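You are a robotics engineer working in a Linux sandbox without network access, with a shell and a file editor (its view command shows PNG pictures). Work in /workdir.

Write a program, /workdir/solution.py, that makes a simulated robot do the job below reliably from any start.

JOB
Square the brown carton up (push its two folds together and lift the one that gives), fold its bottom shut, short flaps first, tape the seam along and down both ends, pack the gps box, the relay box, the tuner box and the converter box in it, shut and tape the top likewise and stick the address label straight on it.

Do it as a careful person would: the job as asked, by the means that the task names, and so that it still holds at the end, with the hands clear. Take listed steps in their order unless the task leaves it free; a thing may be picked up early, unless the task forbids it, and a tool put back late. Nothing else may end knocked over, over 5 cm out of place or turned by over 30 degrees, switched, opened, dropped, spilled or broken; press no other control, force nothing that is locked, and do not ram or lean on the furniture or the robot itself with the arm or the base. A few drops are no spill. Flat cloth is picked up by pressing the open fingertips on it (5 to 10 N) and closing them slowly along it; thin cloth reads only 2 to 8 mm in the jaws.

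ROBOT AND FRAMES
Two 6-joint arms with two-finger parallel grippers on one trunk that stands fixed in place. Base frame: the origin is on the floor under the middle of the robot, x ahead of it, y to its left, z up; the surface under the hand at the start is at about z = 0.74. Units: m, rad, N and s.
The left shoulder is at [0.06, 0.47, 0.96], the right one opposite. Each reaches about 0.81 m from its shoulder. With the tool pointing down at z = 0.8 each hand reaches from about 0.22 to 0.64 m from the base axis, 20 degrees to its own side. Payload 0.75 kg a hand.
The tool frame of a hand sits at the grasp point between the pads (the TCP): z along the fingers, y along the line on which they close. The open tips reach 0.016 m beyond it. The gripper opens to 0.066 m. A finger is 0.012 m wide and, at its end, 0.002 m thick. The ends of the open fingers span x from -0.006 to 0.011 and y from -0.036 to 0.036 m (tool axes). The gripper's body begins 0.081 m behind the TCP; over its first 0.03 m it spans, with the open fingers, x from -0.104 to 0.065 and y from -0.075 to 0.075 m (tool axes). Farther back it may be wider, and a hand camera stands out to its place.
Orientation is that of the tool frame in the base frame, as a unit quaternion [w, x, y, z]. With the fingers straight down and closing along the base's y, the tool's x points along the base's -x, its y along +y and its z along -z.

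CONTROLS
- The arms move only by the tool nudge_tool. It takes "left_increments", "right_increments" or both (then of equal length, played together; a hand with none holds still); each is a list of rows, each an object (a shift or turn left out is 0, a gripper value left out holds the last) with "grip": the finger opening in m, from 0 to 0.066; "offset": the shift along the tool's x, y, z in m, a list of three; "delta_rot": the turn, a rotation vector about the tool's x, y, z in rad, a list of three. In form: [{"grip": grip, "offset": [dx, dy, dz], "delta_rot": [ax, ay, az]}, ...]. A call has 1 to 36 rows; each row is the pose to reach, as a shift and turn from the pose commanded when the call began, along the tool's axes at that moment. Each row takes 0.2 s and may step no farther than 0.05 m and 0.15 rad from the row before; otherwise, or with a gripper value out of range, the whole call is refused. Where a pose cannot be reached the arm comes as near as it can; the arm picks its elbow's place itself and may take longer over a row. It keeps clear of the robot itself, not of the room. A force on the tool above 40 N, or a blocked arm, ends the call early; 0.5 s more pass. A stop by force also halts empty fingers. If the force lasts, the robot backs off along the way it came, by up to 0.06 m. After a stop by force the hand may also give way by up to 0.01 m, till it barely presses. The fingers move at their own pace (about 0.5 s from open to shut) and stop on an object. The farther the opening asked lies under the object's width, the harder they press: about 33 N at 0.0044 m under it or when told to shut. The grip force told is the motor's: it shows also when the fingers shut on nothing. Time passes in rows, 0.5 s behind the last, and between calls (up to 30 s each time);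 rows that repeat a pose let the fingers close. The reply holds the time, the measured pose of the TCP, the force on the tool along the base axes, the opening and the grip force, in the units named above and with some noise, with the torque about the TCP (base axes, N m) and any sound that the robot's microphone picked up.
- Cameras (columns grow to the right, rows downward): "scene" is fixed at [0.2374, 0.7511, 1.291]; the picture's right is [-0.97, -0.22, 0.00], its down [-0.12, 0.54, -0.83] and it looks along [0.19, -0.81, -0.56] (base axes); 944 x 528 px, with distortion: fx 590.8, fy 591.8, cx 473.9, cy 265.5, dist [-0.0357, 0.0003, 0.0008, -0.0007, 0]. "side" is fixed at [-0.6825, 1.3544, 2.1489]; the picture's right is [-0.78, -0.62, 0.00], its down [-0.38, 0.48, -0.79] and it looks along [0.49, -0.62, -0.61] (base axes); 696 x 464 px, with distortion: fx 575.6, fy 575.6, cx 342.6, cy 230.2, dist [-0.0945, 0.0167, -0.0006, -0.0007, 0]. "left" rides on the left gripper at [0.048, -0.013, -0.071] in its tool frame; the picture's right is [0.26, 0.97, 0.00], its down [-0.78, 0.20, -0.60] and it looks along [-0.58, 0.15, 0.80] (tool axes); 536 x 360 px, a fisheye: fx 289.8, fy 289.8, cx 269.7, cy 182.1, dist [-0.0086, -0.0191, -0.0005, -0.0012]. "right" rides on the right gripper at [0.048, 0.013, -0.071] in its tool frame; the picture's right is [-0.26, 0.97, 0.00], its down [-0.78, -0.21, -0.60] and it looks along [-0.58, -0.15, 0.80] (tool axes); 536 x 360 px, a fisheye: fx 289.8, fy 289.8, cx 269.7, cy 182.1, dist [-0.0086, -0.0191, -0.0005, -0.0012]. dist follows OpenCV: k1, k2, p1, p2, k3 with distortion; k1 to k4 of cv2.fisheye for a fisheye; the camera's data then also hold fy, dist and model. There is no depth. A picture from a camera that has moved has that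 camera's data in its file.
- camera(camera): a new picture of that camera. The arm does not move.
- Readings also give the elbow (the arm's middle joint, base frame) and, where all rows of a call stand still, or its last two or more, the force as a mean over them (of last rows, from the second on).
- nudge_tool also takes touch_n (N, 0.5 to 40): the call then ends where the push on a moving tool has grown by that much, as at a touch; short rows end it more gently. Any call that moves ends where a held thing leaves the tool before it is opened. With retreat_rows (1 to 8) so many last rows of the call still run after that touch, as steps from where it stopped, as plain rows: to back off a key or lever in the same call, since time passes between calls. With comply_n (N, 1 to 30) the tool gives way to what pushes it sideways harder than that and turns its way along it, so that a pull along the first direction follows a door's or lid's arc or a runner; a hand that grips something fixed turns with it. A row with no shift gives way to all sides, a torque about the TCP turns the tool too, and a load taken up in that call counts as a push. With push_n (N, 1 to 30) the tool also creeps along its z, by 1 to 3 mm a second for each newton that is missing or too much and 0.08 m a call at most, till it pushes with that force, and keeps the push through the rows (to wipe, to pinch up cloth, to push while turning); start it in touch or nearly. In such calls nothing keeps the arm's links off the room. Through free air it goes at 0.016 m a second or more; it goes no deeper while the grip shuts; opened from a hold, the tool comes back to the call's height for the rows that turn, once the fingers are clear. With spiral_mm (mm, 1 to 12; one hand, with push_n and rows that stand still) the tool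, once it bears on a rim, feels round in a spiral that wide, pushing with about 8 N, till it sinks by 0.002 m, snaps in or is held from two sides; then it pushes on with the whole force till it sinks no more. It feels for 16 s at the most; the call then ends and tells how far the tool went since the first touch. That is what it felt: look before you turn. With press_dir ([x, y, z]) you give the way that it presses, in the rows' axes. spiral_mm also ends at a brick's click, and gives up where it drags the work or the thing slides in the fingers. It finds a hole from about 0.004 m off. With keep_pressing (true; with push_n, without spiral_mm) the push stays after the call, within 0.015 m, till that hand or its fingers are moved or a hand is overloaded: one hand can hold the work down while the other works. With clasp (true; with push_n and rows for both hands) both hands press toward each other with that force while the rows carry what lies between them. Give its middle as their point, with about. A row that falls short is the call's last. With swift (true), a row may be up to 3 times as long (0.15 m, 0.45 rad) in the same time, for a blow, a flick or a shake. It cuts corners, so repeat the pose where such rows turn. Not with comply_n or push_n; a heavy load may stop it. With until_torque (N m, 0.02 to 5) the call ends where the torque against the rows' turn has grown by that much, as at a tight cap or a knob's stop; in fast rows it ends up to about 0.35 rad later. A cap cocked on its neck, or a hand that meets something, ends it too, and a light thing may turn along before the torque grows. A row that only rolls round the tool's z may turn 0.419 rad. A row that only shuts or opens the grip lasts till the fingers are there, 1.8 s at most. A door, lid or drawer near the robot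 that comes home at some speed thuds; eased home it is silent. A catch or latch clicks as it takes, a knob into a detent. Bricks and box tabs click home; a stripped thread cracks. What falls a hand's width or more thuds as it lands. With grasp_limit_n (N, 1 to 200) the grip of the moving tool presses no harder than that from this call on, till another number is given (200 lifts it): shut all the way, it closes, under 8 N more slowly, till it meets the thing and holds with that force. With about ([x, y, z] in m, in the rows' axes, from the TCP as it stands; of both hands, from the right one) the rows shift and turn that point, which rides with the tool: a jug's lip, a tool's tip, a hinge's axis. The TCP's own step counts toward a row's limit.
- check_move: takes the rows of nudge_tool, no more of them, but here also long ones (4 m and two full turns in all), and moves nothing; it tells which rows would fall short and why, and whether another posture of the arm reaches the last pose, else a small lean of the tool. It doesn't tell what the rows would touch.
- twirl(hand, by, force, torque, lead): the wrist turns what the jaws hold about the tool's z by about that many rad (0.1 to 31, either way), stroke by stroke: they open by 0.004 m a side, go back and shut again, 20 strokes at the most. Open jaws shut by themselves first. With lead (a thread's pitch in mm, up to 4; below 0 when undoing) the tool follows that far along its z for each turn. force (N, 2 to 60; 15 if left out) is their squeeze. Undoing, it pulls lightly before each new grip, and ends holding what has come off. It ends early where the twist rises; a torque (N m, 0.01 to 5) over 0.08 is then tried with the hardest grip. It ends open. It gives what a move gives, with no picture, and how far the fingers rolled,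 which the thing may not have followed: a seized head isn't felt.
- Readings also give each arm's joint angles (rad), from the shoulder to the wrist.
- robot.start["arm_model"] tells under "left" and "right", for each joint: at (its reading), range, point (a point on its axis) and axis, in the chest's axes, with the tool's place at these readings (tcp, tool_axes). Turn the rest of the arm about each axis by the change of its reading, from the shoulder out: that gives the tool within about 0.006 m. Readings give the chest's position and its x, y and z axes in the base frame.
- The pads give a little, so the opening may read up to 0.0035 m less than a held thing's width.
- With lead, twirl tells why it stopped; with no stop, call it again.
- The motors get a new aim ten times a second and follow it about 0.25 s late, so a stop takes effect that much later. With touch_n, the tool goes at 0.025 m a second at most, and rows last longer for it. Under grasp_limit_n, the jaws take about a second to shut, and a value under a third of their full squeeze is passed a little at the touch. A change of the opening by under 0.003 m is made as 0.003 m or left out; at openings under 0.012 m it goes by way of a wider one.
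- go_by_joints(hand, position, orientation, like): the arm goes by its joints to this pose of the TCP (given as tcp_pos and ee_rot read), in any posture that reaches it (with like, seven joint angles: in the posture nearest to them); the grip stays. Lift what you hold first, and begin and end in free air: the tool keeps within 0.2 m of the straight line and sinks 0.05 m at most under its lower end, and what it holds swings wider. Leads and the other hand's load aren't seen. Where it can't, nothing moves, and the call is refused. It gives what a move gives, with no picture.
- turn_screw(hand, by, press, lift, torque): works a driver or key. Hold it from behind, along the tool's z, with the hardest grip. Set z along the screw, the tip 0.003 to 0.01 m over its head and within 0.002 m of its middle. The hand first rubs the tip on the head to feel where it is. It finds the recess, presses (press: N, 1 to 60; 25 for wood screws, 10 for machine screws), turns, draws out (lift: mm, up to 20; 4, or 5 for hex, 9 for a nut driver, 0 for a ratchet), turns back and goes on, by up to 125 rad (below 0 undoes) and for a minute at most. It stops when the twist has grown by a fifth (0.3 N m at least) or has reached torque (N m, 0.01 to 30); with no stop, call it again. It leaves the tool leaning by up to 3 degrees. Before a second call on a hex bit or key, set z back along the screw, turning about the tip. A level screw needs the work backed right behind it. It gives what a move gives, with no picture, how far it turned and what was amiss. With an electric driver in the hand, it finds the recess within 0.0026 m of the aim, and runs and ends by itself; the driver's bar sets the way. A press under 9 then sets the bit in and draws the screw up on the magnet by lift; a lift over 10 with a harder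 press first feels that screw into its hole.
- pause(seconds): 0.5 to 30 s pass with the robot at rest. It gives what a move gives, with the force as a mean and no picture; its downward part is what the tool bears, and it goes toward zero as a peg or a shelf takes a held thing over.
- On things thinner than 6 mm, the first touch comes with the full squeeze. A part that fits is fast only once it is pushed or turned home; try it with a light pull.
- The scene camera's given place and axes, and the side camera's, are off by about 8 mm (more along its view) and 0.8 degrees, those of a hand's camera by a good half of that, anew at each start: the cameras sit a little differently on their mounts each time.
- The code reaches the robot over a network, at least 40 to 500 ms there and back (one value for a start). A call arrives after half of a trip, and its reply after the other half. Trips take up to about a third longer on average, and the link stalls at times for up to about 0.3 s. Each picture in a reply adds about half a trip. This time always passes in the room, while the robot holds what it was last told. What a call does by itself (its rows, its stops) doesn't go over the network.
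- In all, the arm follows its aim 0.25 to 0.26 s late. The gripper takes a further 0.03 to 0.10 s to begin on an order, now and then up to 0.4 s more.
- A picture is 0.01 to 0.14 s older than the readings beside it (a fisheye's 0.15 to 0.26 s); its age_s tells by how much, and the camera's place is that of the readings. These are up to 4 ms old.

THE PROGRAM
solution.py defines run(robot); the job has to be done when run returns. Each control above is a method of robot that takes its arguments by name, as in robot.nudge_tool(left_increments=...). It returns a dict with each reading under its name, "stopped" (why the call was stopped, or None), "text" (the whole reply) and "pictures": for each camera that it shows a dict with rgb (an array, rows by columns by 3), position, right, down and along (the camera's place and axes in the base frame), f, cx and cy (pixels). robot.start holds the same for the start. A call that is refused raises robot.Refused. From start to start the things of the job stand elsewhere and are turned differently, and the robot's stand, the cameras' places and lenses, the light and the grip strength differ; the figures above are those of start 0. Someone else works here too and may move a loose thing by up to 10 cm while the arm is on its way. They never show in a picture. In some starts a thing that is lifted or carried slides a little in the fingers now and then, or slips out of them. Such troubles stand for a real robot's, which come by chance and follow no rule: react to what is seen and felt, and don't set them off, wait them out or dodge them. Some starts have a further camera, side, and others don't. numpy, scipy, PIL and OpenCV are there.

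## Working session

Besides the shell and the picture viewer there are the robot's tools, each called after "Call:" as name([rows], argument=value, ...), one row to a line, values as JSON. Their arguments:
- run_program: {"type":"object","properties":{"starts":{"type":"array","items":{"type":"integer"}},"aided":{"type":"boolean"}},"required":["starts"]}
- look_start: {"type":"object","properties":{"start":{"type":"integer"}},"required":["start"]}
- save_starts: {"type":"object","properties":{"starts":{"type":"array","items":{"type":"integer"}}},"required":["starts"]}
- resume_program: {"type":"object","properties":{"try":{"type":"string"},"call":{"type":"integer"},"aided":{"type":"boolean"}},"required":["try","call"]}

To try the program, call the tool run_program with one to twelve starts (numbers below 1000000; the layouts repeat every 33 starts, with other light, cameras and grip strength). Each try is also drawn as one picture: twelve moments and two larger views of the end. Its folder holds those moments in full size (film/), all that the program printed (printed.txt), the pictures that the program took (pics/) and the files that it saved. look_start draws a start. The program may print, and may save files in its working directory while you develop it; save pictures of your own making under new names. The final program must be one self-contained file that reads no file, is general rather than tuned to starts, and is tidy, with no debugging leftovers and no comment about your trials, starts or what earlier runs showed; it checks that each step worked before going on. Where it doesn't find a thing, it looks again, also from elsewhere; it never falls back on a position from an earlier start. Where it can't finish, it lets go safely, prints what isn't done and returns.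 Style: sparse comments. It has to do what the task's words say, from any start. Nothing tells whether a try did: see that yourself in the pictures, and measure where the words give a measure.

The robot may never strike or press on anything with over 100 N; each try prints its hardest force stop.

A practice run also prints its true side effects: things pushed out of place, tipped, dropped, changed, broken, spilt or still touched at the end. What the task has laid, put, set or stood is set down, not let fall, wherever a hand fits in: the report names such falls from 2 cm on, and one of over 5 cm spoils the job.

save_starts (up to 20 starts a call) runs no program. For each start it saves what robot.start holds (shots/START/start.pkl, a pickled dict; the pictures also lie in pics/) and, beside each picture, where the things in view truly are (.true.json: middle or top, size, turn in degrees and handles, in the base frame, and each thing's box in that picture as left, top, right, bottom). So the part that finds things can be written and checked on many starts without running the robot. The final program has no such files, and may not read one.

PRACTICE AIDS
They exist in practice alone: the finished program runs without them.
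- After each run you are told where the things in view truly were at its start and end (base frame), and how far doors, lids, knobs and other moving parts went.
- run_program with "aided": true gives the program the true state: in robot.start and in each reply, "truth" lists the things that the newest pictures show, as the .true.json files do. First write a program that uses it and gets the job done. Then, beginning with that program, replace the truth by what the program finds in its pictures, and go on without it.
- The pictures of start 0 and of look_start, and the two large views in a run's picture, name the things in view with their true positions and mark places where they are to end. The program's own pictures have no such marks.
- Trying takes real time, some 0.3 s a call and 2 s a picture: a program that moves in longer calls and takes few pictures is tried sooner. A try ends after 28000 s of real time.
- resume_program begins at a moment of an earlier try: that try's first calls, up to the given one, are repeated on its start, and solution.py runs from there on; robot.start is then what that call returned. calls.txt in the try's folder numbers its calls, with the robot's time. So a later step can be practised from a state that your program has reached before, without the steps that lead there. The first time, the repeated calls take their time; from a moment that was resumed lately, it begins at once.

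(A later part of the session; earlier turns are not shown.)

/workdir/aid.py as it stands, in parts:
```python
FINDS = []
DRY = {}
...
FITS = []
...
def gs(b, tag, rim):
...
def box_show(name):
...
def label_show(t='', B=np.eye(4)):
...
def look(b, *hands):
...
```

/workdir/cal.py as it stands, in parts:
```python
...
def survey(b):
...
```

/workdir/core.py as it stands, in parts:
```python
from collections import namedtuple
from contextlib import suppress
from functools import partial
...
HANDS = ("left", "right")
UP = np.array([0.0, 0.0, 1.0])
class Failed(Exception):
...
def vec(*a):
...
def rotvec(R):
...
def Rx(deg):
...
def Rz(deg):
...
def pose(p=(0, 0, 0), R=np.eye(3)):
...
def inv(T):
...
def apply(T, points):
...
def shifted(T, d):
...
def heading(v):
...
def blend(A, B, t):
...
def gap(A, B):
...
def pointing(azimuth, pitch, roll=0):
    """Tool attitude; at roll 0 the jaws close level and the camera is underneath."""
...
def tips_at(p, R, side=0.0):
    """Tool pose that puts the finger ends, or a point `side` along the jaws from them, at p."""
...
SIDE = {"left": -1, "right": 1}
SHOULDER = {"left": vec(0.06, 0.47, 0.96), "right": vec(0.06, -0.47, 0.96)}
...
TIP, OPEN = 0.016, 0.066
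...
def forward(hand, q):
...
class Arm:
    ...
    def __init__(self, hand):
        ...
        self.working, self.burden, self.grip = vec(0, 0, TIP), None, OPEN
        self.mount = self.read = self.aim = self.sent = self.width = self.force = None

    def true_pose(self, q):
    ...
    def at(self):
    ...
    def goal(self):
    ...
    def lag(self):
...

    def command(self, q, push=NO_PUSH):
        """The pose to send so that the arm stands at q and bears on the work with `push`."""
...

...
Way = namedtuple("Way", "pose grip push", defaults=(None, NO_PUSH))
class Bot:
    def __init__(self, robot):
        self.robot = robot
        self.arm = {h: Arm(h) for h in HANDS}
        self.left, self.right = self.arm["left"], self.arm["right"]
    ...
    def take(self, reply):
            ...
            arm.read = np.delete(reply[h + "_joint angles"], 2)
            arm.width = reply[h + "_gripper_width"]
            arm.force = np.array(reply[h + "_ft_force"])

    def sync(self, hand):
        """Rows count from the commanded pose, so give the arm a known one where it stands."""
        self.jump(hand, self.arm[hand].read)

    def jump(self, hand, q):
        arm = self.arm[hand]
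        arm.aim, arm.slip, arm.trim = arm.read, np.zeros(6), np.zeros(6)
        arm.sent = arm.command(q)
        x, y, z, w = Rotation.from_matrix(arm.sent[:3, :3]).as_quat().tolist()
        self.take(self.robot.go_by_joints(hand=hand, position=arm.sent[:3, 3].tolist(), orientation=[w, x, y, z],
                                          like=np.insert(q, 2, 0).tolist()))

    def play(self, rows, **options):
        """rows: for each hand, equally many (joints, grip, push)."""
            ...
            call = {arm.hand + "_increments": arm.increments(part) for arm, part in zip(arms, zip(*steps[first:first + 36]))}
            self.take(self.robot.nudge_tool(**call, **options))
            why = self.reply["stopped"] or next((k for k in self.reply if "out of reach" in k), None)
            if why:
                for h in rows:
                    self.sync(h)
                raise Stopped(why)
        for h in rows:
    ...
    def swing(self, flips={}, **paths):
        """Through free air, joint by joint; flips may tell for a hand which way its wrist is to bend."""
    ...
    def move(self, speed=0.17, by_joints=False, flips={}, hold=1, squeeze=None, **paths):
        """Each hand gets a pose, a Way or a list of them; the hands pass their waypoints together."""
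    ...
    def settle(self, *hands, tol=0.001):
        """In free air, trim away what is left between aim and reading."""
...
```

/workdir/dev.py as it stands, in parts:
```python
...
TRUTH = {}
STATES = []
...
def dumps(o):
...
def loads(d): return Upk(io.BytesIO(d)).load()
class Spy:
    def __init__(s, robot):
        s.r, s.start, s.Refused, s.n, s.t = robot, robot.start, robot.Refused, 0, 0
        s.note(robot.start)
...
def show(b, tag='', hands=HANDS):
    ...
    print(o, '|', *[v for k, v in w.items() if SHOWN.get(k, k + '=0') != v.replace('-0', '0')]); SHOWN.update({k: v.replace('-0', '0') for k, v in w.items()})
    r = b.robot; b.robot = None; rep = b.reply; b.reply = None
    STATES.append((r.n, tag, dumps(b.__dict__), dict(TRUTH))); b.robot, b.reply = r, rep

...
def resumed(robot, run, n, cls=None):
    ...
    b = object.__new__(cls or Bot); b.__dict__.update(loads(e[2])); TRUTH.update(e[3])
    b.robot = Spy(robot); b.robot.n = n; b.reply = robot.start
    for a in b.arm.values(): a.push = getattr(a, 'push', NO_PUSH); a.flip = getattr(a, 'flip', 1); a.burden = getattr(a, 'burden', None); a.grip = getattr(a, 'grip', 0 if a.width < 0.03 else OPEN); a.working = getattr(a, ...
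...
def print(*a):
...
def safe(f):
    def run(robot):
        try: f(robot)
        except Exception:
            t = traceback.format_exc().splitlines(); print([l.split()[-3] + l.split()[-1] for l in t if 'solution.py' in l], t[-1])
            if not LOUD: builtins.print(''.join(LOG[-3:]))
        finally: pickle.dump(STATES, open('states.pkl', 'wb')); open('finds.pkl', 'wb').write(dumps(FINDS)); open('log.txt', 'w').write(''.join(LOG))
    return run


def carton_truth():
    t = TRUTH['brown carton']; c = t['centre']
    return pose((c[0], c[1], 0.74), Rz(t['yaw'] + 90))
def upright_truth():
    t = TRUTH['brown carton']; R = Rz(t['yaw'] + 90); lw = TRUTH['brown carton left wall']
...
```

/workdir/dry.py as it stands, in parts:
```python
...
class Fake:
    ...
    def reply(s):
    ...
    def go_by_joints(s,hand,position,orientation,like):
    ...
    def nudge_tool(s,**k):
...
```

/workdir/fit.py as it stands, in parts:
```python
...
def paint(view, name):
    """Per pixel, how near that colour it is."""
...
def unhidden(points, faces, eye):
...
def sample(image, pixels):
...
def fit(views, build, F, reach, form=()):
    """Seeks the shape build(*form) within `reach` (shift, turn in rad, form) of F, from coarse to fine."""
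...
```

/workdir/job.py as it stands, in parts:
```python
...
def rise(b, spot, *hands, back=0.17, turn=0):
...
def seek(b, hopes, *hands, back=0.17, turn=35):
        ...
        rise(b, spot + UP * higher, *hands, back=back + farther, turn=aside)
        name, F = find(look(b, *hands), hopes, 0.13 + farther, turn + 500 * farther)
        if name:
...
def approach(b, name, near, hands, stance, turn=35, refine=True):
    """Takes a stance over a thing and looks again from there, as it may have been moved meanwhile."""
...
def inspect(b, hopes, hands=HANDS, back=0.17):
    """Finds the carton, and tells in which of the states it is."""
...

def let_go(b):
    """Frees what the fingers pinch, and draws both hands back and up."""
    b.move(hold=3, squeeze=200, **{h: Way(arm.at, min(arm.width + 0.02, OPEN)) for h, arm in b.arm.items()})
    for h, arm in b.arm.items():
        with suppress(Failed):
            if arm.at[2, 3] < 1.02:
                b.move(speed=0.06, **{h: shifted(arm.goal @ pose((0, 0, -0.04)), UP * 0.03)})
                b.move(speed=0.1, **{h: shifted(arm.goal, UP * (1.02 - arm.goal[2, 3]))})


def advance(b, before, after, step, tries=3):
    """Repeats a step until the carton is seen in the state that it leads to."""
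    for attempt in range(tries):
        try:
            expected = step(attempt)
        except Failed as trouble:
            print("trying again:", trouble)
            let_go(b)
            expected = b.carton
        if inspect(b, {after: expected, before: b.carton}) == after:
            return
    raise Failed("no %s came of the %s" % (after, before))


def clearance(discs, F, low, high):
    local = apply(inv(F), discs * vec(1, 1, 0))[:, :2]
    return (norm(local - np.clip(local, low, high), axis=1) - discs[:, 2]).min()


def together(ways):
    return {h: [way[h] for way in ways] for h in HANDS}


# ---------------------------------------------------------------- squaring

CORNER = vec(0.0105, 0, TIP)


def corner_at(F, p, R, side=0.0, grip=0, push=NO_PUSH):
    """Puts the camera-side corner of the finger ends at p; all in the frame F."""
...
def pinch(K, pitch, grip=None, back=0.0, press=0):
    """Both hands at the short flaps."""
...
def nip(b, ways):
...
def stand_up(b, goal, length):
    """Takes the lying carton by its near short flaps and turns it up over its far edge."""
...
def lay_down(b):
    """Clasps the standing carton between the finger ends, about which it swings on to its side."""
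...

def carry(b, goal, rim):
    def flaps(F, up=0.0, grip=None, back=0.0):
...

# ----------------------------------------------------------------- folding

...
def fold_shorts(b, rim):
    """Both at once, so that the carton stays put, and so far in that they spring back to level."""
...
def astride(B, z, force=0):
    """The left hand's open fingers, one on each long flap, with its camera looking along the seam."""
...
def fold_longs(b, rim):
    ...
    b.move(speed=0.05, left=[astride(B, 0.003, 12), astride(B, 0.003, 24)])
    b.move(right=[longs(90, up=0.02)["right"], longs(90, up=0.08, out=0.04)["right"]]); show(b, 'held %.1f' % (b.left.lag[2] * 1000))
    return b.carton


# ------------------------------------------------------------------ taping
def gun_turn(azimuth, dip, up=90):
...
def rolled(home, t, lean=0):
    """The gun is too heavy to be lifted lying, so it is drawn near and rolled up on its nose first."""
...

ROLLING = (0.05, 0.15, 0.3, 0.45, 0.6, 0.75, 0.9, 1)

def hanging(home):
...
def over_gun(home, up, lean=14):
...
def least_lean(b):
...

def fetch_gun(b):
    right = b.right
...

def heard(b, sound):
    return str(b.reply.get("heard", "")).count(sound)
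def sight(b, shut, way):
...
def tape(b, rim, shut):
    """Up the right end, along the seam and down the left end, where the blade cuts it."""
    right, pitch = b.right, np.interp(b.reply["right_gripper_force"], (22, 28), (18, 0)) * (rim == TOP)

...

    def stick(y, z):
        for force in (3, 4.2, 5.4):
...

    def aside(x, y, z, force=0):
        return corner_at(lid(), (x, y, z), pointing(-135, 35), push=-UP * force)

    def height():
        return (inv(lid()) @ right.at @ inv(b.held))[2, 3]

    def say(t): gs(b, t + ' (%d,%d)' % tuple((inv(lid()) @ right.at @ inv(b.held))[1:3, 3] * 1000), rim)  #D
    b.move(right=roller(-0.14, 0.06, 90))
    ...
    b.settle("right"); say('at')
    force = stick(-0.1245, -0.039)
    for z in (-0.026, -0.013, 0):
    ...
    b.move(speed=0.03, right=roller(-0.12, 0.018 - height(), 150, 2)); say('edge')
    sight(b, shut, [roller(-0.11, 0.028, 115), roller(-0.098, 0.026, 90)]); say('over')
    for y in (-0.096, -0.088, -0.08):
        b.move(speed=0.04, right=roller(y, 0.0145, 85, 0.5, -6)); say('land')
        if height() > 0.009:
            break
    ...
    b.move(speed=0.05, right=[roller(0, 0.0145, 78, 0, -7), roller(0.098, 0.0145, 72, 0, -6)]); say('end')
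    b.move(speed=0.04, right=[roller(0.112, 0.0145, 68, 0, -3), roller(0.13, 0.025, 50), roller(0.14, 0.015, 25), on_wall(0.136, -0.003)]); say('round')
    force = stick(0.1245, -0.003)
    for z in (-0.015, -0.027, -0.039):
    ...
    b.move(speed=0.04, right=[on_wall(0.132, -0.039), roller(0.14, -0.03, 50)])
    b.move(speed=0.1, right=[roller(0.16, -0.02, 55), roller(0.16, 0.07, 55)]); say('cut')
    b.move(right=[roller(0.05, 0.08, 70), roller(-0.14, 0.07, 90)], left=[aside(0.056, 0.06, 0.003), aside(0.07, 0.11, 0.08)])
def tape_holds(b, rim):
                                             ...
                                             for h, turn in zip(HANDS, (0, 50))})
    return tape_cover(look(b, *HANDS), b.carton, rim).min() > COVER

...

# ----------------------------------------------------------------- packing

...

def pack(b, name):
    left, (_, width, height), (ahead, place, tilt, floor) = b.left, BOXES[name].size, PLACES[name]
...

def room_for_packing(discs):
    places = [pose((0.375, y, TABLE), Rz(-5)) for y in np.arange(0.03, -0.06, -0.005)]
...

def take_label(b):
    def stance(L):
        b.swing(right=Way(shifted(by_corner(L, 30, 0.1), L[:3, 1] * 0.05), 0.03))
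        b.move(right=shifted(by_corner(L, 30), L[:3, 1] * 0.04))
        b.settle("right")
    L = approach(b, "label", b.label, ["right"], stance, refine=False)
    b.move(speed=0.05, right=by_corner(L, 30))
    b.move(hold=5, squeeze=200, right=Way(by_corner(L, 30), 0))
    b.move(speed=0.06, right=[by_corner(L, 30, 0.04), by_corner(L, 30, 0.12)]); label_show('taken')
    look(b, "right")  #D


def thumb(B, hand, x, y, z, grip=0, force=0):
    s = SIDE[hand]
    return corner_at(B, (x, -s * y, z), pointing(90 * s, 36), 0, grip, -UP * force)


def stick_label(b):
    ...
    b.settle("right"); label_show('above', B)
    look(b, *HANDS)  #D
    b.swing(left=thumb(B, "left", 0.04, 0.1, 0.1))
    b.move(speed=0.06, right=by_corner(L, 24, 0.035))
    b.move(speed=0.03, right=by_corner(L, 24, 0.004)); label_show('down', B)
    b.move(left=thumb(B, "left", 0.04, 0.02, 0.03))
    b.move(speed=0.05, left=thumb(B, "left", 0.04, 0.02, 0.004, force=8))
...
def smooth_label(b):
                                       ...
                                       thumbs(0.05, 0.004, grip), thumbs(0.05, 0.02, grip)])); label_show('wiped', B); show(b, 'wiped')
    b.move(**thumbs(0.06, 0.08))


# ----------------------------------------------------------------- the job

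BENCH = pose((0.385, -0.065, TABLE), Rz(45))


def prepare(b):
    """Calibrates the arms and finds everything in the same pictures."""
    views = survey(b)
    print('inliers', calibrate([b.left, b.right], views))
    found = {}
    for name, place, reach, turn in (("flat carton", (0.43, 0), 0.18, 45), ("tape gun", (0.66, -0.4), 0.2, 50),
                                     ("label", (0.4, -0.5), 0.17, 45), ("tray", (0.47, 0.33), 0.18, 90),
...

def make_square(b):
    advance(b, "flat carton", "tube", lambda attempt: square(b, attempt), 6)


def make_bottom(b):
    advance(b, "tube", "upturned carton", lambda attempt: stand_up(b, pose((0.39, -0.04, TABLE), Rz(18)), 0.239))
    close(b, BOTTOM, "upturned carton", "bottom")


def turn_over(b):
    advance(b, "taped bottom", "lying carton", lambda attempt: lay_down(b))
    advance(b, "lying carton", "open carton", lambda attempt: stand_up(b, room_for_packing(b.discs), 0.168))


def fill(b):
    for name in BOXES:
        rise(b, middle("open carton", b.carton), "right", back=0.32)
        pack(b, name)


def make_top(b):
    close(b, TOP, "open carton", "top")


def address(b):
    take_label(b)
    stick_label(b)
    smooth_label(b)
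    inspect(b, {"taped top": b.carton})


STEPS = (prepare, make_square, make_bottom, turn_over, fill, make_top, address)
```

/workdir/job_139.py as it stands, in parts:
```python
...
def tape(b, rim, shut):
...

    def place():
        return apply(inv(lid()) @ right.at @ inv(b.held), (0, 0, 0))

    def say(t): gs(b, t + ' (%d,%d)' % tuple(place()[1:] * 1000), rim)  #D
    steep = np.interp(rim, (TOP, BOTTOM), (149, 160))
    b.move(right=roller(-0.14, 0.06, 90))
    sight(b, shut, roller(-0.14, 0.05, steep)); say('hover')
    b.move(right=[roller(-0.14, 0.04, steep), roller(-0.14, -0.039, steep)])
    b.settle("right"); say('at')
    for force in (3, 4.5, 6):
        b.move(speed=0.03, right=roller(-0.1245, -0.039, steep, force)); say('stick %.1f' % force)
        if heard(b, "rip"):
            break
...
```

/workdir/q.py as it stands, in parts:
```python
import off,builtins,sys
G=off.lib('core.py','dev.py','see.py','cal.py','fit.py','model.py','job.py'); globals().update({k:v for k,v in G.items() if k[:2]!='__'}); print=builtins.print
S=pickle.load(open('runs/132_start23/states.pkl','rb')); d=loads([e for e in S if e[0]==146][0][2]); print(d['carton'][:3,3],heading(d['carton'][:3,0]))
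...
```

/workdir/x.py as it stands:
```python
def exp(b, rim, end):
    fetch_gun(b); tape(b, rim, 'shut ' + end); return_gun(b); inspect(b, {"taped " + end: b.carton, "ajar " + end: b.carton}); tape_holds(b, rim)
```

```bash
cd /workdir; python3 - <<'E'
from ol import *
F=finds('138_start35')
ims=[cv2.resize(v.rgb,None,fx=0.62,fy=0.62,interpolation=cv2.INTER_AREA) for i in (82,83,112,115,116) for v in F[i][1]]
sheet(ims,4)
E
```

```text
(no output)
```

View /workdir/v/a.png

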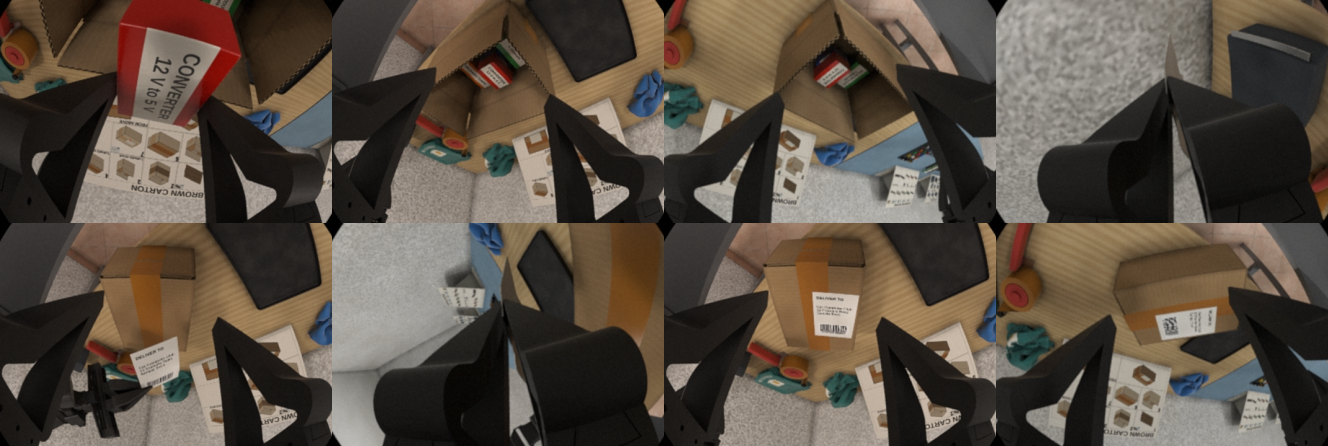

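```bash
cd /workdir; grep -E "label|wiped|low w| w [0-9]|   at" runs/138_start35/log.txt | cut -c1-130; cat > t9.py <<'E'
from ol import *
F=finds('138_start35'); S=pickle.load(open('runs/138_start35/states.pkl','rb'))
exec(open('job.py').read(),G); globals().update({k:v for k,v in G.items() if k[:2]!='__'}); print=builtins.print
d=loads(S[-3][2]); B=shifted(d['carton'],UP*TOP); print(B[:3,3])
vl,vr=F[115][1]; at=vr.arm.true_pose(vr.read)
for p in (0,12,30):
    L=at@inv(by_corner(np.eye(4),p))
    f=fit([vl],label_shape,L,(0.02,0.02,0.004,0.3,0.2,0.3)); D=inv(L)@f.pose; print(p,f.score,f.support,D[:3,3]*1000,np.degrees(rotvec(D[:3,:3])), 'in B',(inv(B)@f.pose)[:3,3]*1000,heading((inv(B)@f.pose)[:3,0]))
L=B@pose((ASIDE,0,0.0035),Rz(90))
f=fit(F[116][1],label_shape,L,(0.04,0.04,0.004,0,0,0.5)); D=inv(L)@f.pose; print(f.score,f.support,D[:3,3]*1000,np.degrees(rotvec(D[:3,:3])))
f=fit(F[104][1],label_shape,L,(0.04,0.04,0.004,0,0,0.5)); print(f.score,f.support)
E
python3 t9.py
```

```text
   find label: ok (704 .88 .98) err 5,1,3 1.0
gps box w 51.1 [240 t510] l3,3,1 F0,-1,4 |
low w 51.1 [248 t524] l-3,-1,-7 F-1,1,7 |
   at [31. -2. 20.] -6.0 1
relay box w 51.1 [266 t550] l1,-3,2 F-1,2,3 |
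low w 51.1 [274 t562] l-4,-2,-6 F-2,0,6 | ltf=0
   at [24. 60. 25.] -94.0 5
tuner box w 34.6 [291 t588] l2,2,4 F-2,0,2 |
low w 34.6 [299 t601] l-10,-2,-10 F-2,5,12 | ftf=-1 457,-24,792 y-95 t89
   at [ 26. -61.  23.] -95.0 4
converter box w 45.4 [317 t627] l2,0,3 F-2,1,5 |
low w 45.4 [324 t639] l-2,-2,1 F-1,-1,4 |
   at [35. -2. 54.] -95.0 1
   find label: ok (343 .96 .94) err 5,0,2 0.4
   find label: ok (320 .77 .93) err 1,6,0 -1.2
   label taken [ 349. -585.  923.] yaw -81 39 [891. 954.]
   label above [22. -6. 96.] yaw -3 35 [ 65.6178 125.6178]
   label down [31. -0.  9.] yaw -3 4 [ 2.6178 15.6178]
   label out [30. -1.  4.] yaw -3 0 [1.6178 4.6178]
   label wiped [30. -1.  3.] yaw -3 1 [1.6178 3.6178]
wiped [458 t923] l1,-1,3 F1,-2,-2 r-2,2,2 F-1,0,-3 | ltf=96 rtf=96 447,-4,792 y-44 t90
   label wiped [30. -1.  3.] yaw -3 1 [1.6178 3.6178]
wiped [460 t928] l1,-2,3 F0,-2,-2 r1,3,3 F0,0,-2 |
[ 0.3968 -0.0573  0.8424]
0 278.8127747272778 [0.8827 0.8326] [11.2648 -0.5297 -5.6893] [ 8.6732  9.5465 -0.9856] in B [ 27.5234  10.3847 102.523 ] 93.76397222363283
12 104.88686807389871 [0.4181 0.6956] [ 4.4929 -1.3697 -2.202 ] [12.9018 -4.7022 -3.0204] in B [ 31.3714   3.6596 109.1398] 85.80017152563985
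30 104.87209520943594 [0.4338 0.5955] [-6.3312  3.2793  1.6252] [-2.4363 14.5661  7.8267] in B [ 27.3173  -7.1192 118.5129] 96.11480365411389
576.2509937181622 [0.905 0.967] [ 0.7207 -2.4074 -1.4535] [ 0.      0.     -2.1604]
-33.84838580360545 [0.3947 0.    ]
```

```bash
cd /workdir; grep -n "jump" *.py | grep -v "^solution\|_13\|^e[0-9]\|^st\|^lib\|old" | cut -c1-120; grep -hE "^held " runs/138_start*/log.txt | cut -c1-100; grep -hE "find (upturned|open) carton" runs/138_start{35,36,41,44}/log.txt | cut -c1-100 | head -5;  grep -hE "^seen (upturned|open)" runs/138_start{35,36,41,44}/log.txt | sed 's/.*|//' | tr '\n' ';'
```

```text
core.py:262:        self.jump(hand, self.arm[hand].read)
core.py:264:    def jump(self, hand, q):
dry.py:30:        if np.abs(q-s.q[h]).max()>0.4: print('DRY jump t%d'%s.t,h,s.q[h].round(2),q.round(2))
held 1.1 [131 t276] l1,-3,1 F0,2,27 r1,0,1 F-1,0,-2 | kbf=91 fbf=91 ftf=1 lbf=102 rbf=101 336,-122,8
held 2.9 [365 t731] l4,-3,3 F-2,1,23 r-1,-2,-3 F1,0,-3 | ktf=91 fbf=90 ftf=91 ltf=98 rtf=98
held 3.5 [130 t276] l2,-1,3 F0,0,24 r0,1,-4 F0,-1,-2 | ftf=2 lbf=92 rbf=94 342,-114,866 y-46 t90
held 4.8 [130 t270] l1,-2,5 F0,2,23 r-1,1,1 F1,1,-3 | kbf=91 lbf=94 rbf=96
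held 0.6 [130 t282] l2,-1,1 F0,3,27 r0,2,0 F1,0,-2 | kbf=91 ftf=1 lbf=100 lw=91 rbf=95 340,-114,866 
held 0.7 [130 t291] l0,0,1 F-1,2,26 r0,0,-1 F0,0,-2 | ftf=1 lbf=95 rbf=92 343,-118,866 y-42 t90
held 1.4 [129 t269] l2,-5,1 F-1,2,28 r-2,1,0 F0,-1,-2 | ftf=2 lbf=92 rbf=91 337,-123,866 y-46 t90
held 1.3 [129 t270] l2,0,1 F-2,3,24 r-1,-1,3 F0,0,-2 | lbf=94 rbf=92
held 1.5 [130 t269] l4,-2,2 F-2,2,28 r2,-1,-3 F0,1,-2 | kbf=90 ftf=0 lbf=92 339,-125,866 y-46 t90
   find upturned carton: ok (918 .31 .96) (180 .14 .96) err 2,0,-3 0.9
   find upturned carton: ok (1101 .38 .97) err 2,1,-2 -0.3
   find open carton: ok (677 .31 .96) (157 .18 .68) err 1,3,-2 -0.1
   find open carton: ok (704 .32 .96) err 1,3,-1 -0.1
   find open carton: ok (652 .30 .96) err 1,3,-2 0.1
 ftf=-1 313,-66,866 y-73 t90; lbf=1 lw=89 rbf=-1 332,-125,866 y-45 t90; lbf=96 ltf=1 rbf=96 rtf=1 456,-25,792 y-95 t90; 456,-24,792 y-95 t90; lbf=95 ltf=-1 rbf=95 456,-23,792 y-95 t90; ftf=-2 lbf=94 rbf=94 456,-23,792 y-95 t90;; kbf=90 ftf=-1 lbf=92 437,-16,792 y-46 t90; ftf=-2; ftf=-1 lbf=1 rbf=-0 336,-121,866 y-46 t90; ftf=-1 lbf=1 rbf=1 310,-64,866 y-72 t90; lbf=0 lw=89 rbf=-1 326,-119,866 y-45 t90; lbf=1 321,-65,866 y-72 t90; lw=88 rbf=-1 330,-122,866 y-45 t90; ltf=1 rtf=1 454,19,792 y-94 t90; 454,19,792 y-94 t90; ltf=0;;;
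```

```bash
cd /workdir; python3 - <<'E'
def sub(s,a,b,n=1):
    assert s.count(a)>=1,a
    assert n==0 or s.count(a)==n,(a,s.count(a))
    return s.replace(a,b)
def between(s,a,e,new):
    i=s.index(a); j=s.index(e,i); return s[:i]+new+s[j:]
c=open('core.py').read()
c=sub(c,"from contextlib import suppress","from contextlib import contextmanager, suppress")
c=between(c,"    def sync(self, hand):","    def play(self",'''    def sync(self, hand):
        """Rows count from the commanded pose, so give the arm a known one where it stands."""
        arm = self.arm[hand]
        arm.aim, arm.slip, arm.trim, arm.grip = arm.read, np.zeros(6), np.zeros(6), arm.width
        arm.sent = arm.command(arm.read)
        x, y, z, w = Rotation.from_matrix(arm.sent[:3, :3]).as_quat().tolist()
        try:
            self.take(self.robot.go_by_joints(hand=hand, position=arm.sent[:3, 3].tolist(), orientation=[w, x, y, z],
                                              like=np.insert(arm.read, 2, 0).tolist()))
        except self.robot.Refused:
            arm.sent = forward(hand, arm.read)

''')
c=sub(c,'''            self.take(self.robot.nudge_tool(**call, **options))
            why = self.reply["stopped"] or next((k for k in self.reply if "out of reach" in k), None)
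''','''            try:
                self.take(self.robot.nudge_tool(**call, **options))
                why = self.reply["stopped"] or next((k for k in self.reply if "out of reach" in k), None)
            except self.robot.Refused as refusal:
                why = refusal
''')
c=sub(c,"self.mount = self.read = self.aim = self.sent = self.width = self.force = None","self.mount = self.read = self.aim = self.sent = self.width = self.squeeze = None")
c=sub(c,'''            arm.width = reply[h + "_gripper_width"]
            arm.force = np.array(reply[h + "_ft_force"])
''','''            arm.width, arm.squeeze = reply[h + "_gripper_width"], reply[h + "_gripper_force"]
            arm.force = np.array(reply[h + "_ft_force"])  #D
''')
c=sub(c,'''    def command(self, q''','''    def holds(self, width):
        return abs(self.width - width) < 0.006 and self.squeeze > 2

    def command(self, q''')
c=sub(c,"        self.robot = robot\n","        self.robot, self.put_back = robot, None\n")
open('core.py','w').write(c)

s=open('job.py').read()
s=between(s,"def let_go(b):","def clearance(",'''def let_go(b):
    """Puts back what a hand still carries, frees what the fingers pinch, and draws both hands back and up."""
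    for _ in range(3):
        if b.put_back:
            with suppress(Failed):
                b.put_back()
                b.put_back = None
    b.put_back, b.right.burden, b.right.working = None, None, vec(0, 0, TIP)
    for h, arm in b.arm.items():
        b.sync(h)
    b.move(hold=3, squeeze=200, **{h: Way(arm.at, min(arm.width + 0.02, OPEN)) for h, arm in b.arm.items()})
    for h, arm in b.arm.items():
        with suppress(Failed):
            if arm.at[2, 3] < 1.02:
                b.move(speed=0.06, **{h: shifted(arm.goal @ pose((0, 0, -0.04)), UP * 0.03)})
                b.move(speed=0.1, **{h: shifted(arm.goal, UP * (1.02 - arm.goal[2, 3]))})


@contextmanager
def guarded(b):
    try:
        yield
    except Failed as trouble:
        print("Letting go:", trouble)
        let_go(b)


def advance(b, before, after, step, tries=3):
    """Repeats a step until the carton is seen in the state that it leads to."""
    for attempt in range(tries):
        expected = b.carton
        with guarded(b):
            expected = step(attempt)
        if inspect(b, {after: expected, before: b.carton}) == after:
            return
    raise Failed("no %s came of the %s" % (after, before))


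''')
s=between(s,"def carry(b, goal, rim):","# ----------------------------------------------------------------- folding",'''def carry(b, state, goal, rim):
    """Moves the standing carton by its upright short flaps."""
    def flaps(F, up=0.0, grip=None, back=0.0):
        K = F @ pose((0.012, 0, rim + 0.0575 + up))
        return {h: pinch(K, 74 - 12 * s, grip, back)[h] for h, s in SIDE.items()}
    for _ in range(4):
        start = expected = b.carton
        with guarded(b):
            b.swing(**flaps(start, 0.01, 0.056, 0.05))
            b.settle(*HANDS)
            b.move(speed=0.08, **together([flaps(start, back=0.04), flaps(start)]))
            nip(b, flaps(start, grip=0))
            b.move(speed=0.08, **together([flaps(blend(start, goal, t), 0.015) for t in np.linspace(0, 1, 4)]))
            b.move(speed=0.05, **flaps(goal))
            b.move(hold=3, squeeze=200, **flaps(goal, grip=0.04))
            b.move(**flaps(goal, back=0.045))
            expected = goal
        inspect(b, {state: expected})
        far, turn = gap(b.carton, goal)
        if far < 0.025 and turn < 0.14:
            return
    raise Failed("the %s does not come to its place" % state)


''')
s=sub(s,'''show(b, 'held %.1f' % (b.left.lag[2] * 1000))
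    return b.carton
''','''show(b, 'held %.1f' % (b.left.lag[2] * 1000))
    if b.left.lag[2] < -0.012:
        raise Failed("the long flaps do not lie flat")
''')
s=between(s,"def fetch_gun(b):","def heard(",'''def fetch_gun(b, rim):
    right = b.right

    def stance(F):
        b.swing(flips={"right": -1}, right=over_gun(F, 0.18))
        b.move(right=Way(over_gun(F, 0.1), 0.055))
        b.settle("right")
    b.gun, b.held = approach(b, "tape gun", b.gun, ["right"], stance), GRASP
    lean = least_lean(b)
    b.move(speed=0.08, right=over_gun(b.gun, 0, lean))
    b.move(hold=5, squeeze=200, right=Way(right.goal, 0)); show(b, 'gripped %.1f %.1f lean %d' % (right.width * 1000, right.squeeze, lean))
    if not right.holds(HANDLE) and not DRY:
        raise Failed("the fingers missed the tape gun")
    b.put_back = partial(return_gun, b, rim)
    b.move(speed=0.1, right=[rolled(b.gun, t, lean) @ GRASP for t in ROLLING])
    right.trim, right.burden, right.working = np.zeros(6), (3.5, apply(inv(GRASP), (-0.115, 0.05, 0))), inv(GRASP)[:3, 3]

    # Taken aslant, the handle sits on two corners until a twist seats it between the pads.
    nose, width = rolled(b.gun, 1) @ pose(R=Rz(15)) @ GRASP, right.width; gs(b, 'nose', 0)
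    for force in (5, 7.5, 10, 12.5):
        b.move(speed=0.06, right=Way(nose, push=-UP * force)); gs(b, 'seat', 0)
        if right.width > min(width, 0.0222) + 0.0008:
            break
    b.move(right=[nose, hanging(b.gun) @ GRASP]); gs(b, 'hang', 0); show(b, 'gun up')


def return_gun(b, rim):
    right, lean, way = b.right, least_lean(b), [0]
    if not right.holds(HANDLE) and not DRY:
        return
    if right.burden:
        gun, high = right.at @ inv(b.held), b.carton @ pose((0, -0.14, rim + 0.07), gun_turn(-90, 90))
        if norm(gun[:2, 3] - b.carton[:2, 3]) < 0.2:
            b.move(right=[shifted(right.at, UP * max(high[2, 3] - gun[2, 3], 0) - 0.01 * gun[:3, 0]), high @ b.held])
        b.move(right=[hanging(b.gun) @ b.held, shifted(rolled(b.gun, 1), UP * 0.03) @ b.held])
        b.move(speed=0.06, right=shifted(rolled(b.gun, 1), UP * 0.002) @ b.held)
        right.burden, right.working, way = None, vec(0, 0, TIP), (*ROLLING[-2::-1], 0)
    b.move(speed=0.1, right=[rolled(b.gun, t, lean) @ b.held for t in way]); show(b, 'lying', ['right'])
    b.move(speed=0.05, hold=3, right=Way(shifted(right.goal, -UP * 0.002), 0.055))
    b.put_back = None
    b.move(right=[over_gun(b.gun, 0.06), over_gun(b.gun, 0.18)])
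    rise(b, middle("tape gun", b.gun), "right")


''')
s=sub(s,"ROLLING = (0.05, 0.15, 0.3, 0.45, 0.6, 0.75, 0.9, 1)","ROLLING, HANDLE = (0.05, 0.15, 0.3, 0.45, 0.6, 0.75, 0.9, 1), 0.023")
s=sub(s,'''np.interp(b.reply["right_gripper_force"], (22, 28)''','''np.interp(b.right.squeeze, (22, 28)''')
s=between(s,"    def stick(y, z):","    def aside(",'''    def place():
        return (inv(lid()) @ right.at @ inv(b.held))[:3, 3]

    def stick(y, z):
        """Presses until the tape is heard to take. Gives where the wall is, and the force to go on with."""
        for force in (3, 4.2, 5.4):
            b.move(speed=0.03, right=on_wall(y, z, force)); say('stick %.1f' % force)
            if heard(b, "rip"):
                break
        return np.clip(place()[1], y - 0.012, y + 0.012), max(force, right.squeeze / 6, 3.8)

''')
s=between(s,"    def height():","    def say(t)","")
s=between(s,"    force = stick(-0.1245, -0.039)","    sight(b, shut, [roller(-0.11",'''    width, (wall, force) = right.width, stick(-0.1245, -0.039)
    for z in np.arange(-0.026, 0.03, 0.013):
        b.move(speed=0.03, right=on_wall(wall, z, force)); say('up')
        if place()[2] - 17 * (right.width - width) > -0.012:
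            break
    b.move(speed=0.03, right=roller(wall + 0.004, 0.026, 150, 2)); say('edge')
''')
s=sub(s,"        if height() > 0.009:","        if place()[2] > 0.009:")
s=between(s,"    force = stick(0.1245, -0.003)","    b.move(speed=0.1, right=[roller(0.16",'''    wall, force = stick(0.1245, -0.003)
    for z in (-0.015, -0.027, -0.04):
        b.move(speed=0.025, right=on_wall(wall, z, force)); say('down')
    b.move(speed=0.04, right=[on_wall(wall + 0.006, -0.04), roller(wall + 0.014, -0.03, 50)])
''')
s=sub(s,"on_wall(0.136, -0.003)]); say('round')","on_wall(0.138, -0.003)]); say('round')")
s=between(s,"    return tape_cover(look(b, *HANDS)","# ----------------------------------------------------------------- packing",'''    return tape_cover(look(b, *HANDS), b.carton, rim).min() > 0.3


def hold_flaps(b, rim):
    B = shifted(b.carton, UP * rim)
    b.swing(flips={"left": 1}, left=astride(B, 0.06))
    b.move(speed=0.06, left=[astride(B, 0.003), astride(B, 0.003, 24)])


def close(b, rim, gaping, end):
    tucked, ajar, shut, taped = ("%s %s" % (state, end) for state in ("tucked", "ajar", "shut", "taped"))
    carry(b, gaping, BENCH, rim)
    advance(b, gaping, tucked, lambda attempt: fold_shorts(b, rim))
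    state = tucked
    for _ in range(4):
        with guarded(b):
            (hold_flaps if state == taped else fold_longs)(b, rim)
            inspect(b, {shut: b.carton}, ["right"])
            fetch_gun(b, rim)
            tape(b, rim, shut)
            return_gun(b, rim)
        state = inspect(b, dict.fromkeys((taped, ajar, tucked), b.carton))
        if state == taped and tape_holds(b, rim):
            return
    if state != taped:
        raise Failed("the tape does not hold the %s shut" % end)
    print("Not done: the tape does not cover all of the %s's seam and ends." % end)


''')
s=between(s,"def pack(b, name):","def room_for_packing",'''def stow(b, name):
    left, (_, width, height), (ahead, place, tilt, floor) = b.left, BOXES[name].size, PLACES[name]
    hold = tips_at(vec(ahead, 0, height - 0.008), pointing(0, 64))

    def grasp(F):
        return F @ pose(R=Rz(180 * (F[:3, 0] @ (F[:3, 3] - SHOULDER["left"]) < 0))) @ hold

    def stance(F):
        if clearance(np.array([[*F[:2, 3], 0.02]]), b.carton, (-0.08, -0.11), (0.08, 0.11)) < 0:
            raise Failed("the %s is not to be seen beside the carton" % name)
        b.swing(left=grasp(F) @ pose((0, 0, -0.11)))
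        b.settle("left")

    def put_back():
        if left.holds(width):
            b.move(speed=0.1, left=shifted(left.at, UP * max(S[2, 3] + 0.2 - left.at[2, 3], 0)))
            b.swing(left=shifted(S, UP * 0.2))
            b.move(speed=0.08, left=S)

    def inside(z, back=0.0):
        return b.carton @ pose((0.045 - ahead - back, place, z), Rx(tilt)) @ pose((0, 0, -height / 2)) @ hold

    b.boxes[name] = approach(b, name, b.boxes[name], ["left"], stance, 90)
    S, low = grasp(b.boxes[name]), floor + height / 2 + (0.014 if tilt else 0.002)
    b.move(speed=0.1, left=[shifted(S, UP * 0.03), S])
    b.move(hold=5, left=Way(S, width - 0.006)); show(b, name + ' w %.1f %.1f' % (left.width * 1000, left.squeeze), ['left'])
    if not left.holds(width) and not DRY:
        raise Failed("the fingers missed the " + name)
    b.put_back = put_back
    b.move(left=[shifted(S, UP * 0.03), shifted(S, UP * 0.2)])
    if not find(look(b, "right"), {"open carton": b.carton}, 0.012, 4)[0]:
        inspect(b, {"open carton": b.carton}, ["right"], 0.32)
    b.swing(left=inside(0.215, 0.02))
    b.settle("left")
    b.move(speed=0.1, left=[inside(0.13), inside(low + 0.025)])
    b.move(speed=0.05, left=inside(low)); show(b, 'low w %.1f' % (left.width * 1000), ['left'])
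    if (left.lag[2] < -0.016 or not left.holds(width)) and not DRY:
        raise Failed("the %s does not go down into the carton" % name)
    b.put_back = None
    if norm(left.lag) > 0.004:
        b.move(left=left.at)
    b.move(hold=3, left=Way(left.goal, width + 0.008))
    b.move(speed=0.12, left=[inside(0.13), inside(0.22, 0.02)])


def shows_inside(b, name):
    rise(b, middle("open carton", b.carton), "left", back=0.05)
    return colour_inside(*look(b, "left"), b.carton, BOXES[name].colour) > 0.01


def pack(b, name):
    for _ in range(3):
        stowed = False
        with guarded(b):
            rise(b, middle("open carton", b.carton), "right", back=0.32)
            stow(b, name)
            stowed = True
        inspect(b, {"open carton": b.carton})
        box_show(name)  #D
        if DRY or shows_inside(b, name) | stowed:  #D
            return  #D
        if stowed or shows_inside(b, name):
            return
    raise Failed("the %s could not be packed" % name)


''')
s=between(s,"def take_label(b):","def thumb(",'''def take_label(b):
    def stance(L):
        b.swing(right=Way(shifted(by_corner(L, 30, 0.1), L[:3, 1] * 0.05), 0.03))
        b.move(right=shifted(by_corner(L, 30), L[:3, 1] * 0.04))
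        b.settle("right")

    def put_back():
        b.swing(right=by_corner(b.label, 30, 0.12))
        b.move(speed=0.06, right=by_corner(b.label, 30))
    b.label = approach(b, "label", b.label, ["right"], stance, refine=False)
    b.move(speed=0.05, right=by_corner(b.label, 30))
    b.move(hold=5, squeeze=200, right=Way(by_corner(b.label, 30), 0))
    b.put_back = put_back
    b.move(speed=0.06, right=[by_corner(b.label, 30, 0.04), by_corner(b.label, 30, 0.12)]); label_show('taken')


''')
s=sub(s,'''    look(b, *HANDS)  #D
    b.swing(left=thumb''','''    if label_near(look(b, "left"), b.right.at @ inv(by_corner(np.eye(4), 0)), 0.3) is None:
        raise Failed("the label is not in the fingers")
    b.swing(left=thumb''')
s=sub(s,'''    b.move(speed=0.06, right=by_corner(L, 24, 0.035))
''','''    b.move(speed=0.06, right=by_corner(L, 24, 0.035))
    b.put_back = None
''')
s=between(s,"def make_square(b):","STEPS =",'''def make_square(b):
    """squaring the carton"""
    advance(b, "flat carton", "tube", partial(square, b), 6)


def make_bottom(b):
    """shutting and taping the bottom"""
    advance(b, "tube", "upturned carton", lambda attempt: stand_up(b, pose((0.39, -0.04, TABLE), Rz(18)), 0.239))
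    close(b, BOTTOM, "upturned carton", "bottom")


def turn_over(b):
    """turning the carton over"""
    advance(b, "taped bottom", "lying carton", lambda attempt: lay_down(b))
    advance(b, "lying carton", "open carton", lambda attempt: stand_up(b, room_for_packing(b.discs), 0.168))


def fill(b):
    """packing the boxes"""
    for name in BOXES:
        pack(b, name)


def make_top(b):
    """shutting and taping the top"""
    close(b, TOP, "open carton", "top")


def address(b):
    """sticking the label on"""
    for _ in range(3):
        with guarded(b):
            take_label(b)
            stick_label(b)
            smooth_label(b)
        inspect(b, {"taped top": b.carton})
        place = b.carton @ pose((ASIDE, 0, TOP + 0.003), Rz(90))
        seen = label_near(look(b, *HANDS), place, 0)
        if seen is not None:
            if gap(seen, place)[1] > 0.17:
                print("Not done: the label does not sit straight.")
            return
    raise Failed("the label is not on the carton")


''')
s=sub(s,'''def prepare(b):
    """Calibrates the arms and finds everything in the same pictures."""''','''def prepare(b):
    """finding the things"""''')
s+='''

def run(robot):
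    b = Bot(robot)
    for k, step in enumerate(STEPS):
        try:
            step(b)
        except Failed as trouble:
            print("Stopped: %s. Not done: %s." % (trouble, ", ".join(rest.__doc__ for rest in STEPS[k:])))
            with suppress(Failed):
                let_go(b)
            return
'''
open('job.py','w').write(s)

m=open('model.py').read()
m+='''

def colour_inside(view, F, colour):
    """The share of the open carton's inside that shows this colour."""
    spots = dots(level(0.06, 0.095, 0.03), np.linspace(0, 1, 30), np.linspace(0, 1, 45))
    seen = unhidden(spots, np.array(carton(TOP, 0).faces), (inv(F) @ view.frame)[:3, 3])
    return np.mean((sample(paint(view, colour), view.project(apply(F, spots))[None])[0] > 0.7) & seen)


def label_near(views, L, droop):
    found = fit(views, label_shape, L, (0.025, 0.025, 0.004, droop, droop, 0.3))
    return found.pose if found.support[0] > 0.3 and found.support[1] > 0.4 else None
'''
open('model.py','w').write(m)
a=open('aid.py').read()
a+='''_inside, _near = colour_inside, label_near
def colour_inside(view, F, colour):
    c = {k.colour: _inside(view, F, k.colour) for k in BOXES.values()}; print('   inside', colour, *('%s %.3f' % kv for kv in c.items())); return c[colour]
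def label_near(views, L, droop):
    if DRY: return L
    F = _near(views, L, droop); D = inv(L) @ FITS[-1].pose; print('   labelfit', FITS[-1].support.round(2), (D[:3, 3] * 1000).round(), np.degrees(rotvec(D[:3, :3])).round()); FINDS.append(('label', views, (L, droop), F, None, dict(TRUTH))); return F
'''
open('aid.py','w').write(a)
d=open('dev.py').read()
d=d.replace("b.robot = Spy(robot); b.robot.n = n; b.reply = robot.start","b.robot = Spy(robot); b.robot.n = n; b.take(b.robot.start) if 'left_tcp_pos' in robot.start else 0; b.reply = robot.start; b.put_back = None")
d=d.replace("    r = b.robot; b.robot = None; rep = b.reply; b.reply = None\n","    r = b.robot; b.robot = None; rep = b.reply; b.reply = None; pb = b.put_back; b.put_back = None\n").replace("b.robot, b.reply = r, rep","b.robot, b.reply, b.put_back = r, rep, pb")
d=d.replace("        s.r, s.start, s.Refused","        s.r, s.start, s.Refused")
open('dev.py','w').write(d)
open('x.py','w').write('''def exp(b, rim, end):
    fetch_gun(b, rim); tape(b, rim, 'shut ' + end); return_gun(b, rim); inspect(b, {"taped " + end: b.carton, "ajar " + end: b.carton}); tape_holds(b, rim)
''')
E
./go; LOW=-0.01 python3 dry.py 3 4 6; F=30 LOW=-0.01 python3 dry.py 7 12
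```

```text
3 t856 l M12.9@524 q5 3.05@290 r M13.7@846 q5 2.99@385 ymin -0.57@761 gun 12.8 13.2
4 t859 l M12.9@526 q5 3.05@290 r M13.7@843 q5 2.99@385 ymin -0.57@765 gun 12.8 13.2
6 t859 l M13.0@444 q5 3.05@289 r M13.7@843 q5 2.99@386 ymin -0.51@19 gun 12.8 13.2
7 t845 l M12.9@521 q5 3.05@289 r M13.7@835 q5 2.99@383 ymin -0.51@19 gun 12.8 12.7
12 t837 l M13.0@63 q5 3.05@270 r M13.7@827 q5 2.99@365 ymin -0.55@741 gun 12.8 12.7
```

```bash
cd /workdir; grep -hE "^inliers|^drop" runs/138_start*/log.txt | tr '\n' ' ' | cut -c1-400; python3 - <<'E'
def sub(s,a,b,n=1):
    assert s.count(a)==n,(a,s.count(a))
    return s.replace(a,b)
def between(s,a,e,new):
    i=s.index(a); j=s.index(e,i); return s[:i]+new+s[j:]
s=open('job.py').read()
s=between(s,"def address(b):","STEPS =",'''def address(b):
    """sticking the label on"""
    for _ in range(3):
        with guarded(b):
            take_label(b)
            stick_label(b)
        if label_askew(b) is not None:
            break
    else:
        raise Failed("the label is not on the carton")
    for _ in range(2):
        with guarded(b):
            smooth_label(b)
            break
    askew = label_askew(b)
    if askew is None or askew > 0.17:
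        raise Failed("the label does not sit straight")


''')
s=sub(s,'''    b.move(**thumbs(0.06, 0.08))
''','''    b.move(**thumbs(0.06, 0.08))


def label_askew(b):
    """How far the label on the carton is turned from straight, if it is there."""
    inspect(b, {"taped top": b.carton})
    place = b.carton @ pose((ASIDE, 0, TOP + 0.003), Rz(90))
    seen = label_near(b.views, place, 0)
    return None if seen is None else gap(seen, place)[1]
''')
s=sub(s,'''        name, F = find(look(b, *hands), hopes,''','''        b.views = look(b, *hands)
        name, F = find(b.views, hopes,''')
s=sub(s,'''    views = survey(b)
    print('inliers', calibrate([b.left, b.right], views))
''','''    views = survey(b)
    if calibrate([b.left, b.right], views) < 300:
        raise Failed("the cameras show too little to calibrate the arms")
''')
open('job.py','w').write(s)
d=open('dev.py').read()
d=d.replace("b.put_back = None\n    STATES","b.put_back = None; b.__dict__.pop('views', 0) if not tag.startswith('seen') else 0\n    STATES")
d=d.replace("STATES.append((r.n, tag, dumps(b.__dict__)","STATES.append((r.n, tag, dumps({k: v for k, v in b.__dict__.items() if k != 'views'})").replace("; b.__dict__.pop('views', 0) if not tag.startswith('seen') else 0","")
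open('dev.py','w').write(d)
a=open('aid.py').read()
a+='''_cal = calibrate
def calibrate(*a): n = _cal(*a); print('inliers', n); return n
'''
open('aid.py','w').write(a)
open('build.py','w').write(r'''# builds the final, stripped program into the file given
import re,sys,ast
s=''.join(open(f).read() for f in ('core.py','see.py','cal.py','fit.py','model.py','job.py'))
out=[]
for l in s.split('\n'):
    if l.rstrip().endswith('#D'): continue
    l=re.sub(r'; (show|say|gs|label_show)\(.*$','',l)
    l=re.sub(r'if \((.*)\) and not DRY:',r'if \1:',l).replace(' and not DRY','')
    out.append(l)
s='\n'.join(out)
assert not re.search(r'\b(DRY|show|say|gs|label_show|box_show)\(|DRY',s), re.search(r'.*\b(DRY|show\(|say\(|gs\().*',s)
ast.parse(s); open(sys.argv[1],'w').write(s); print(len(out),'lines',max(map(len,out)),'wide')
''')
E
python3 build.py final.py; ./go; LOW=-0.01 python3 dry.py 3; python3 -m pyflakes final.py 2>&1 | head
```

```text
inliers 4940 drop 3.1084696928412234 inliers 3989 drop 0.34542754078159543 inliers 5273 drop 5.831105233490619 inliers 3329 drop -0.8822405676231255 inliers 4588 drop -1.7600118254720616 inliers 4440 drop -0.12301836774262855 inliers 4644 drop -0.7668024684549682 inliers 4627 drop 3.3150486833170962 
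1635 lines 156 wide
3 t860 l M12.9@524 q5 3.05@290 r M13.7@850 q5 2.99@385 ymin -0.57@761 gun 12.8 13.2
python3.13: No module named pyflakes
```

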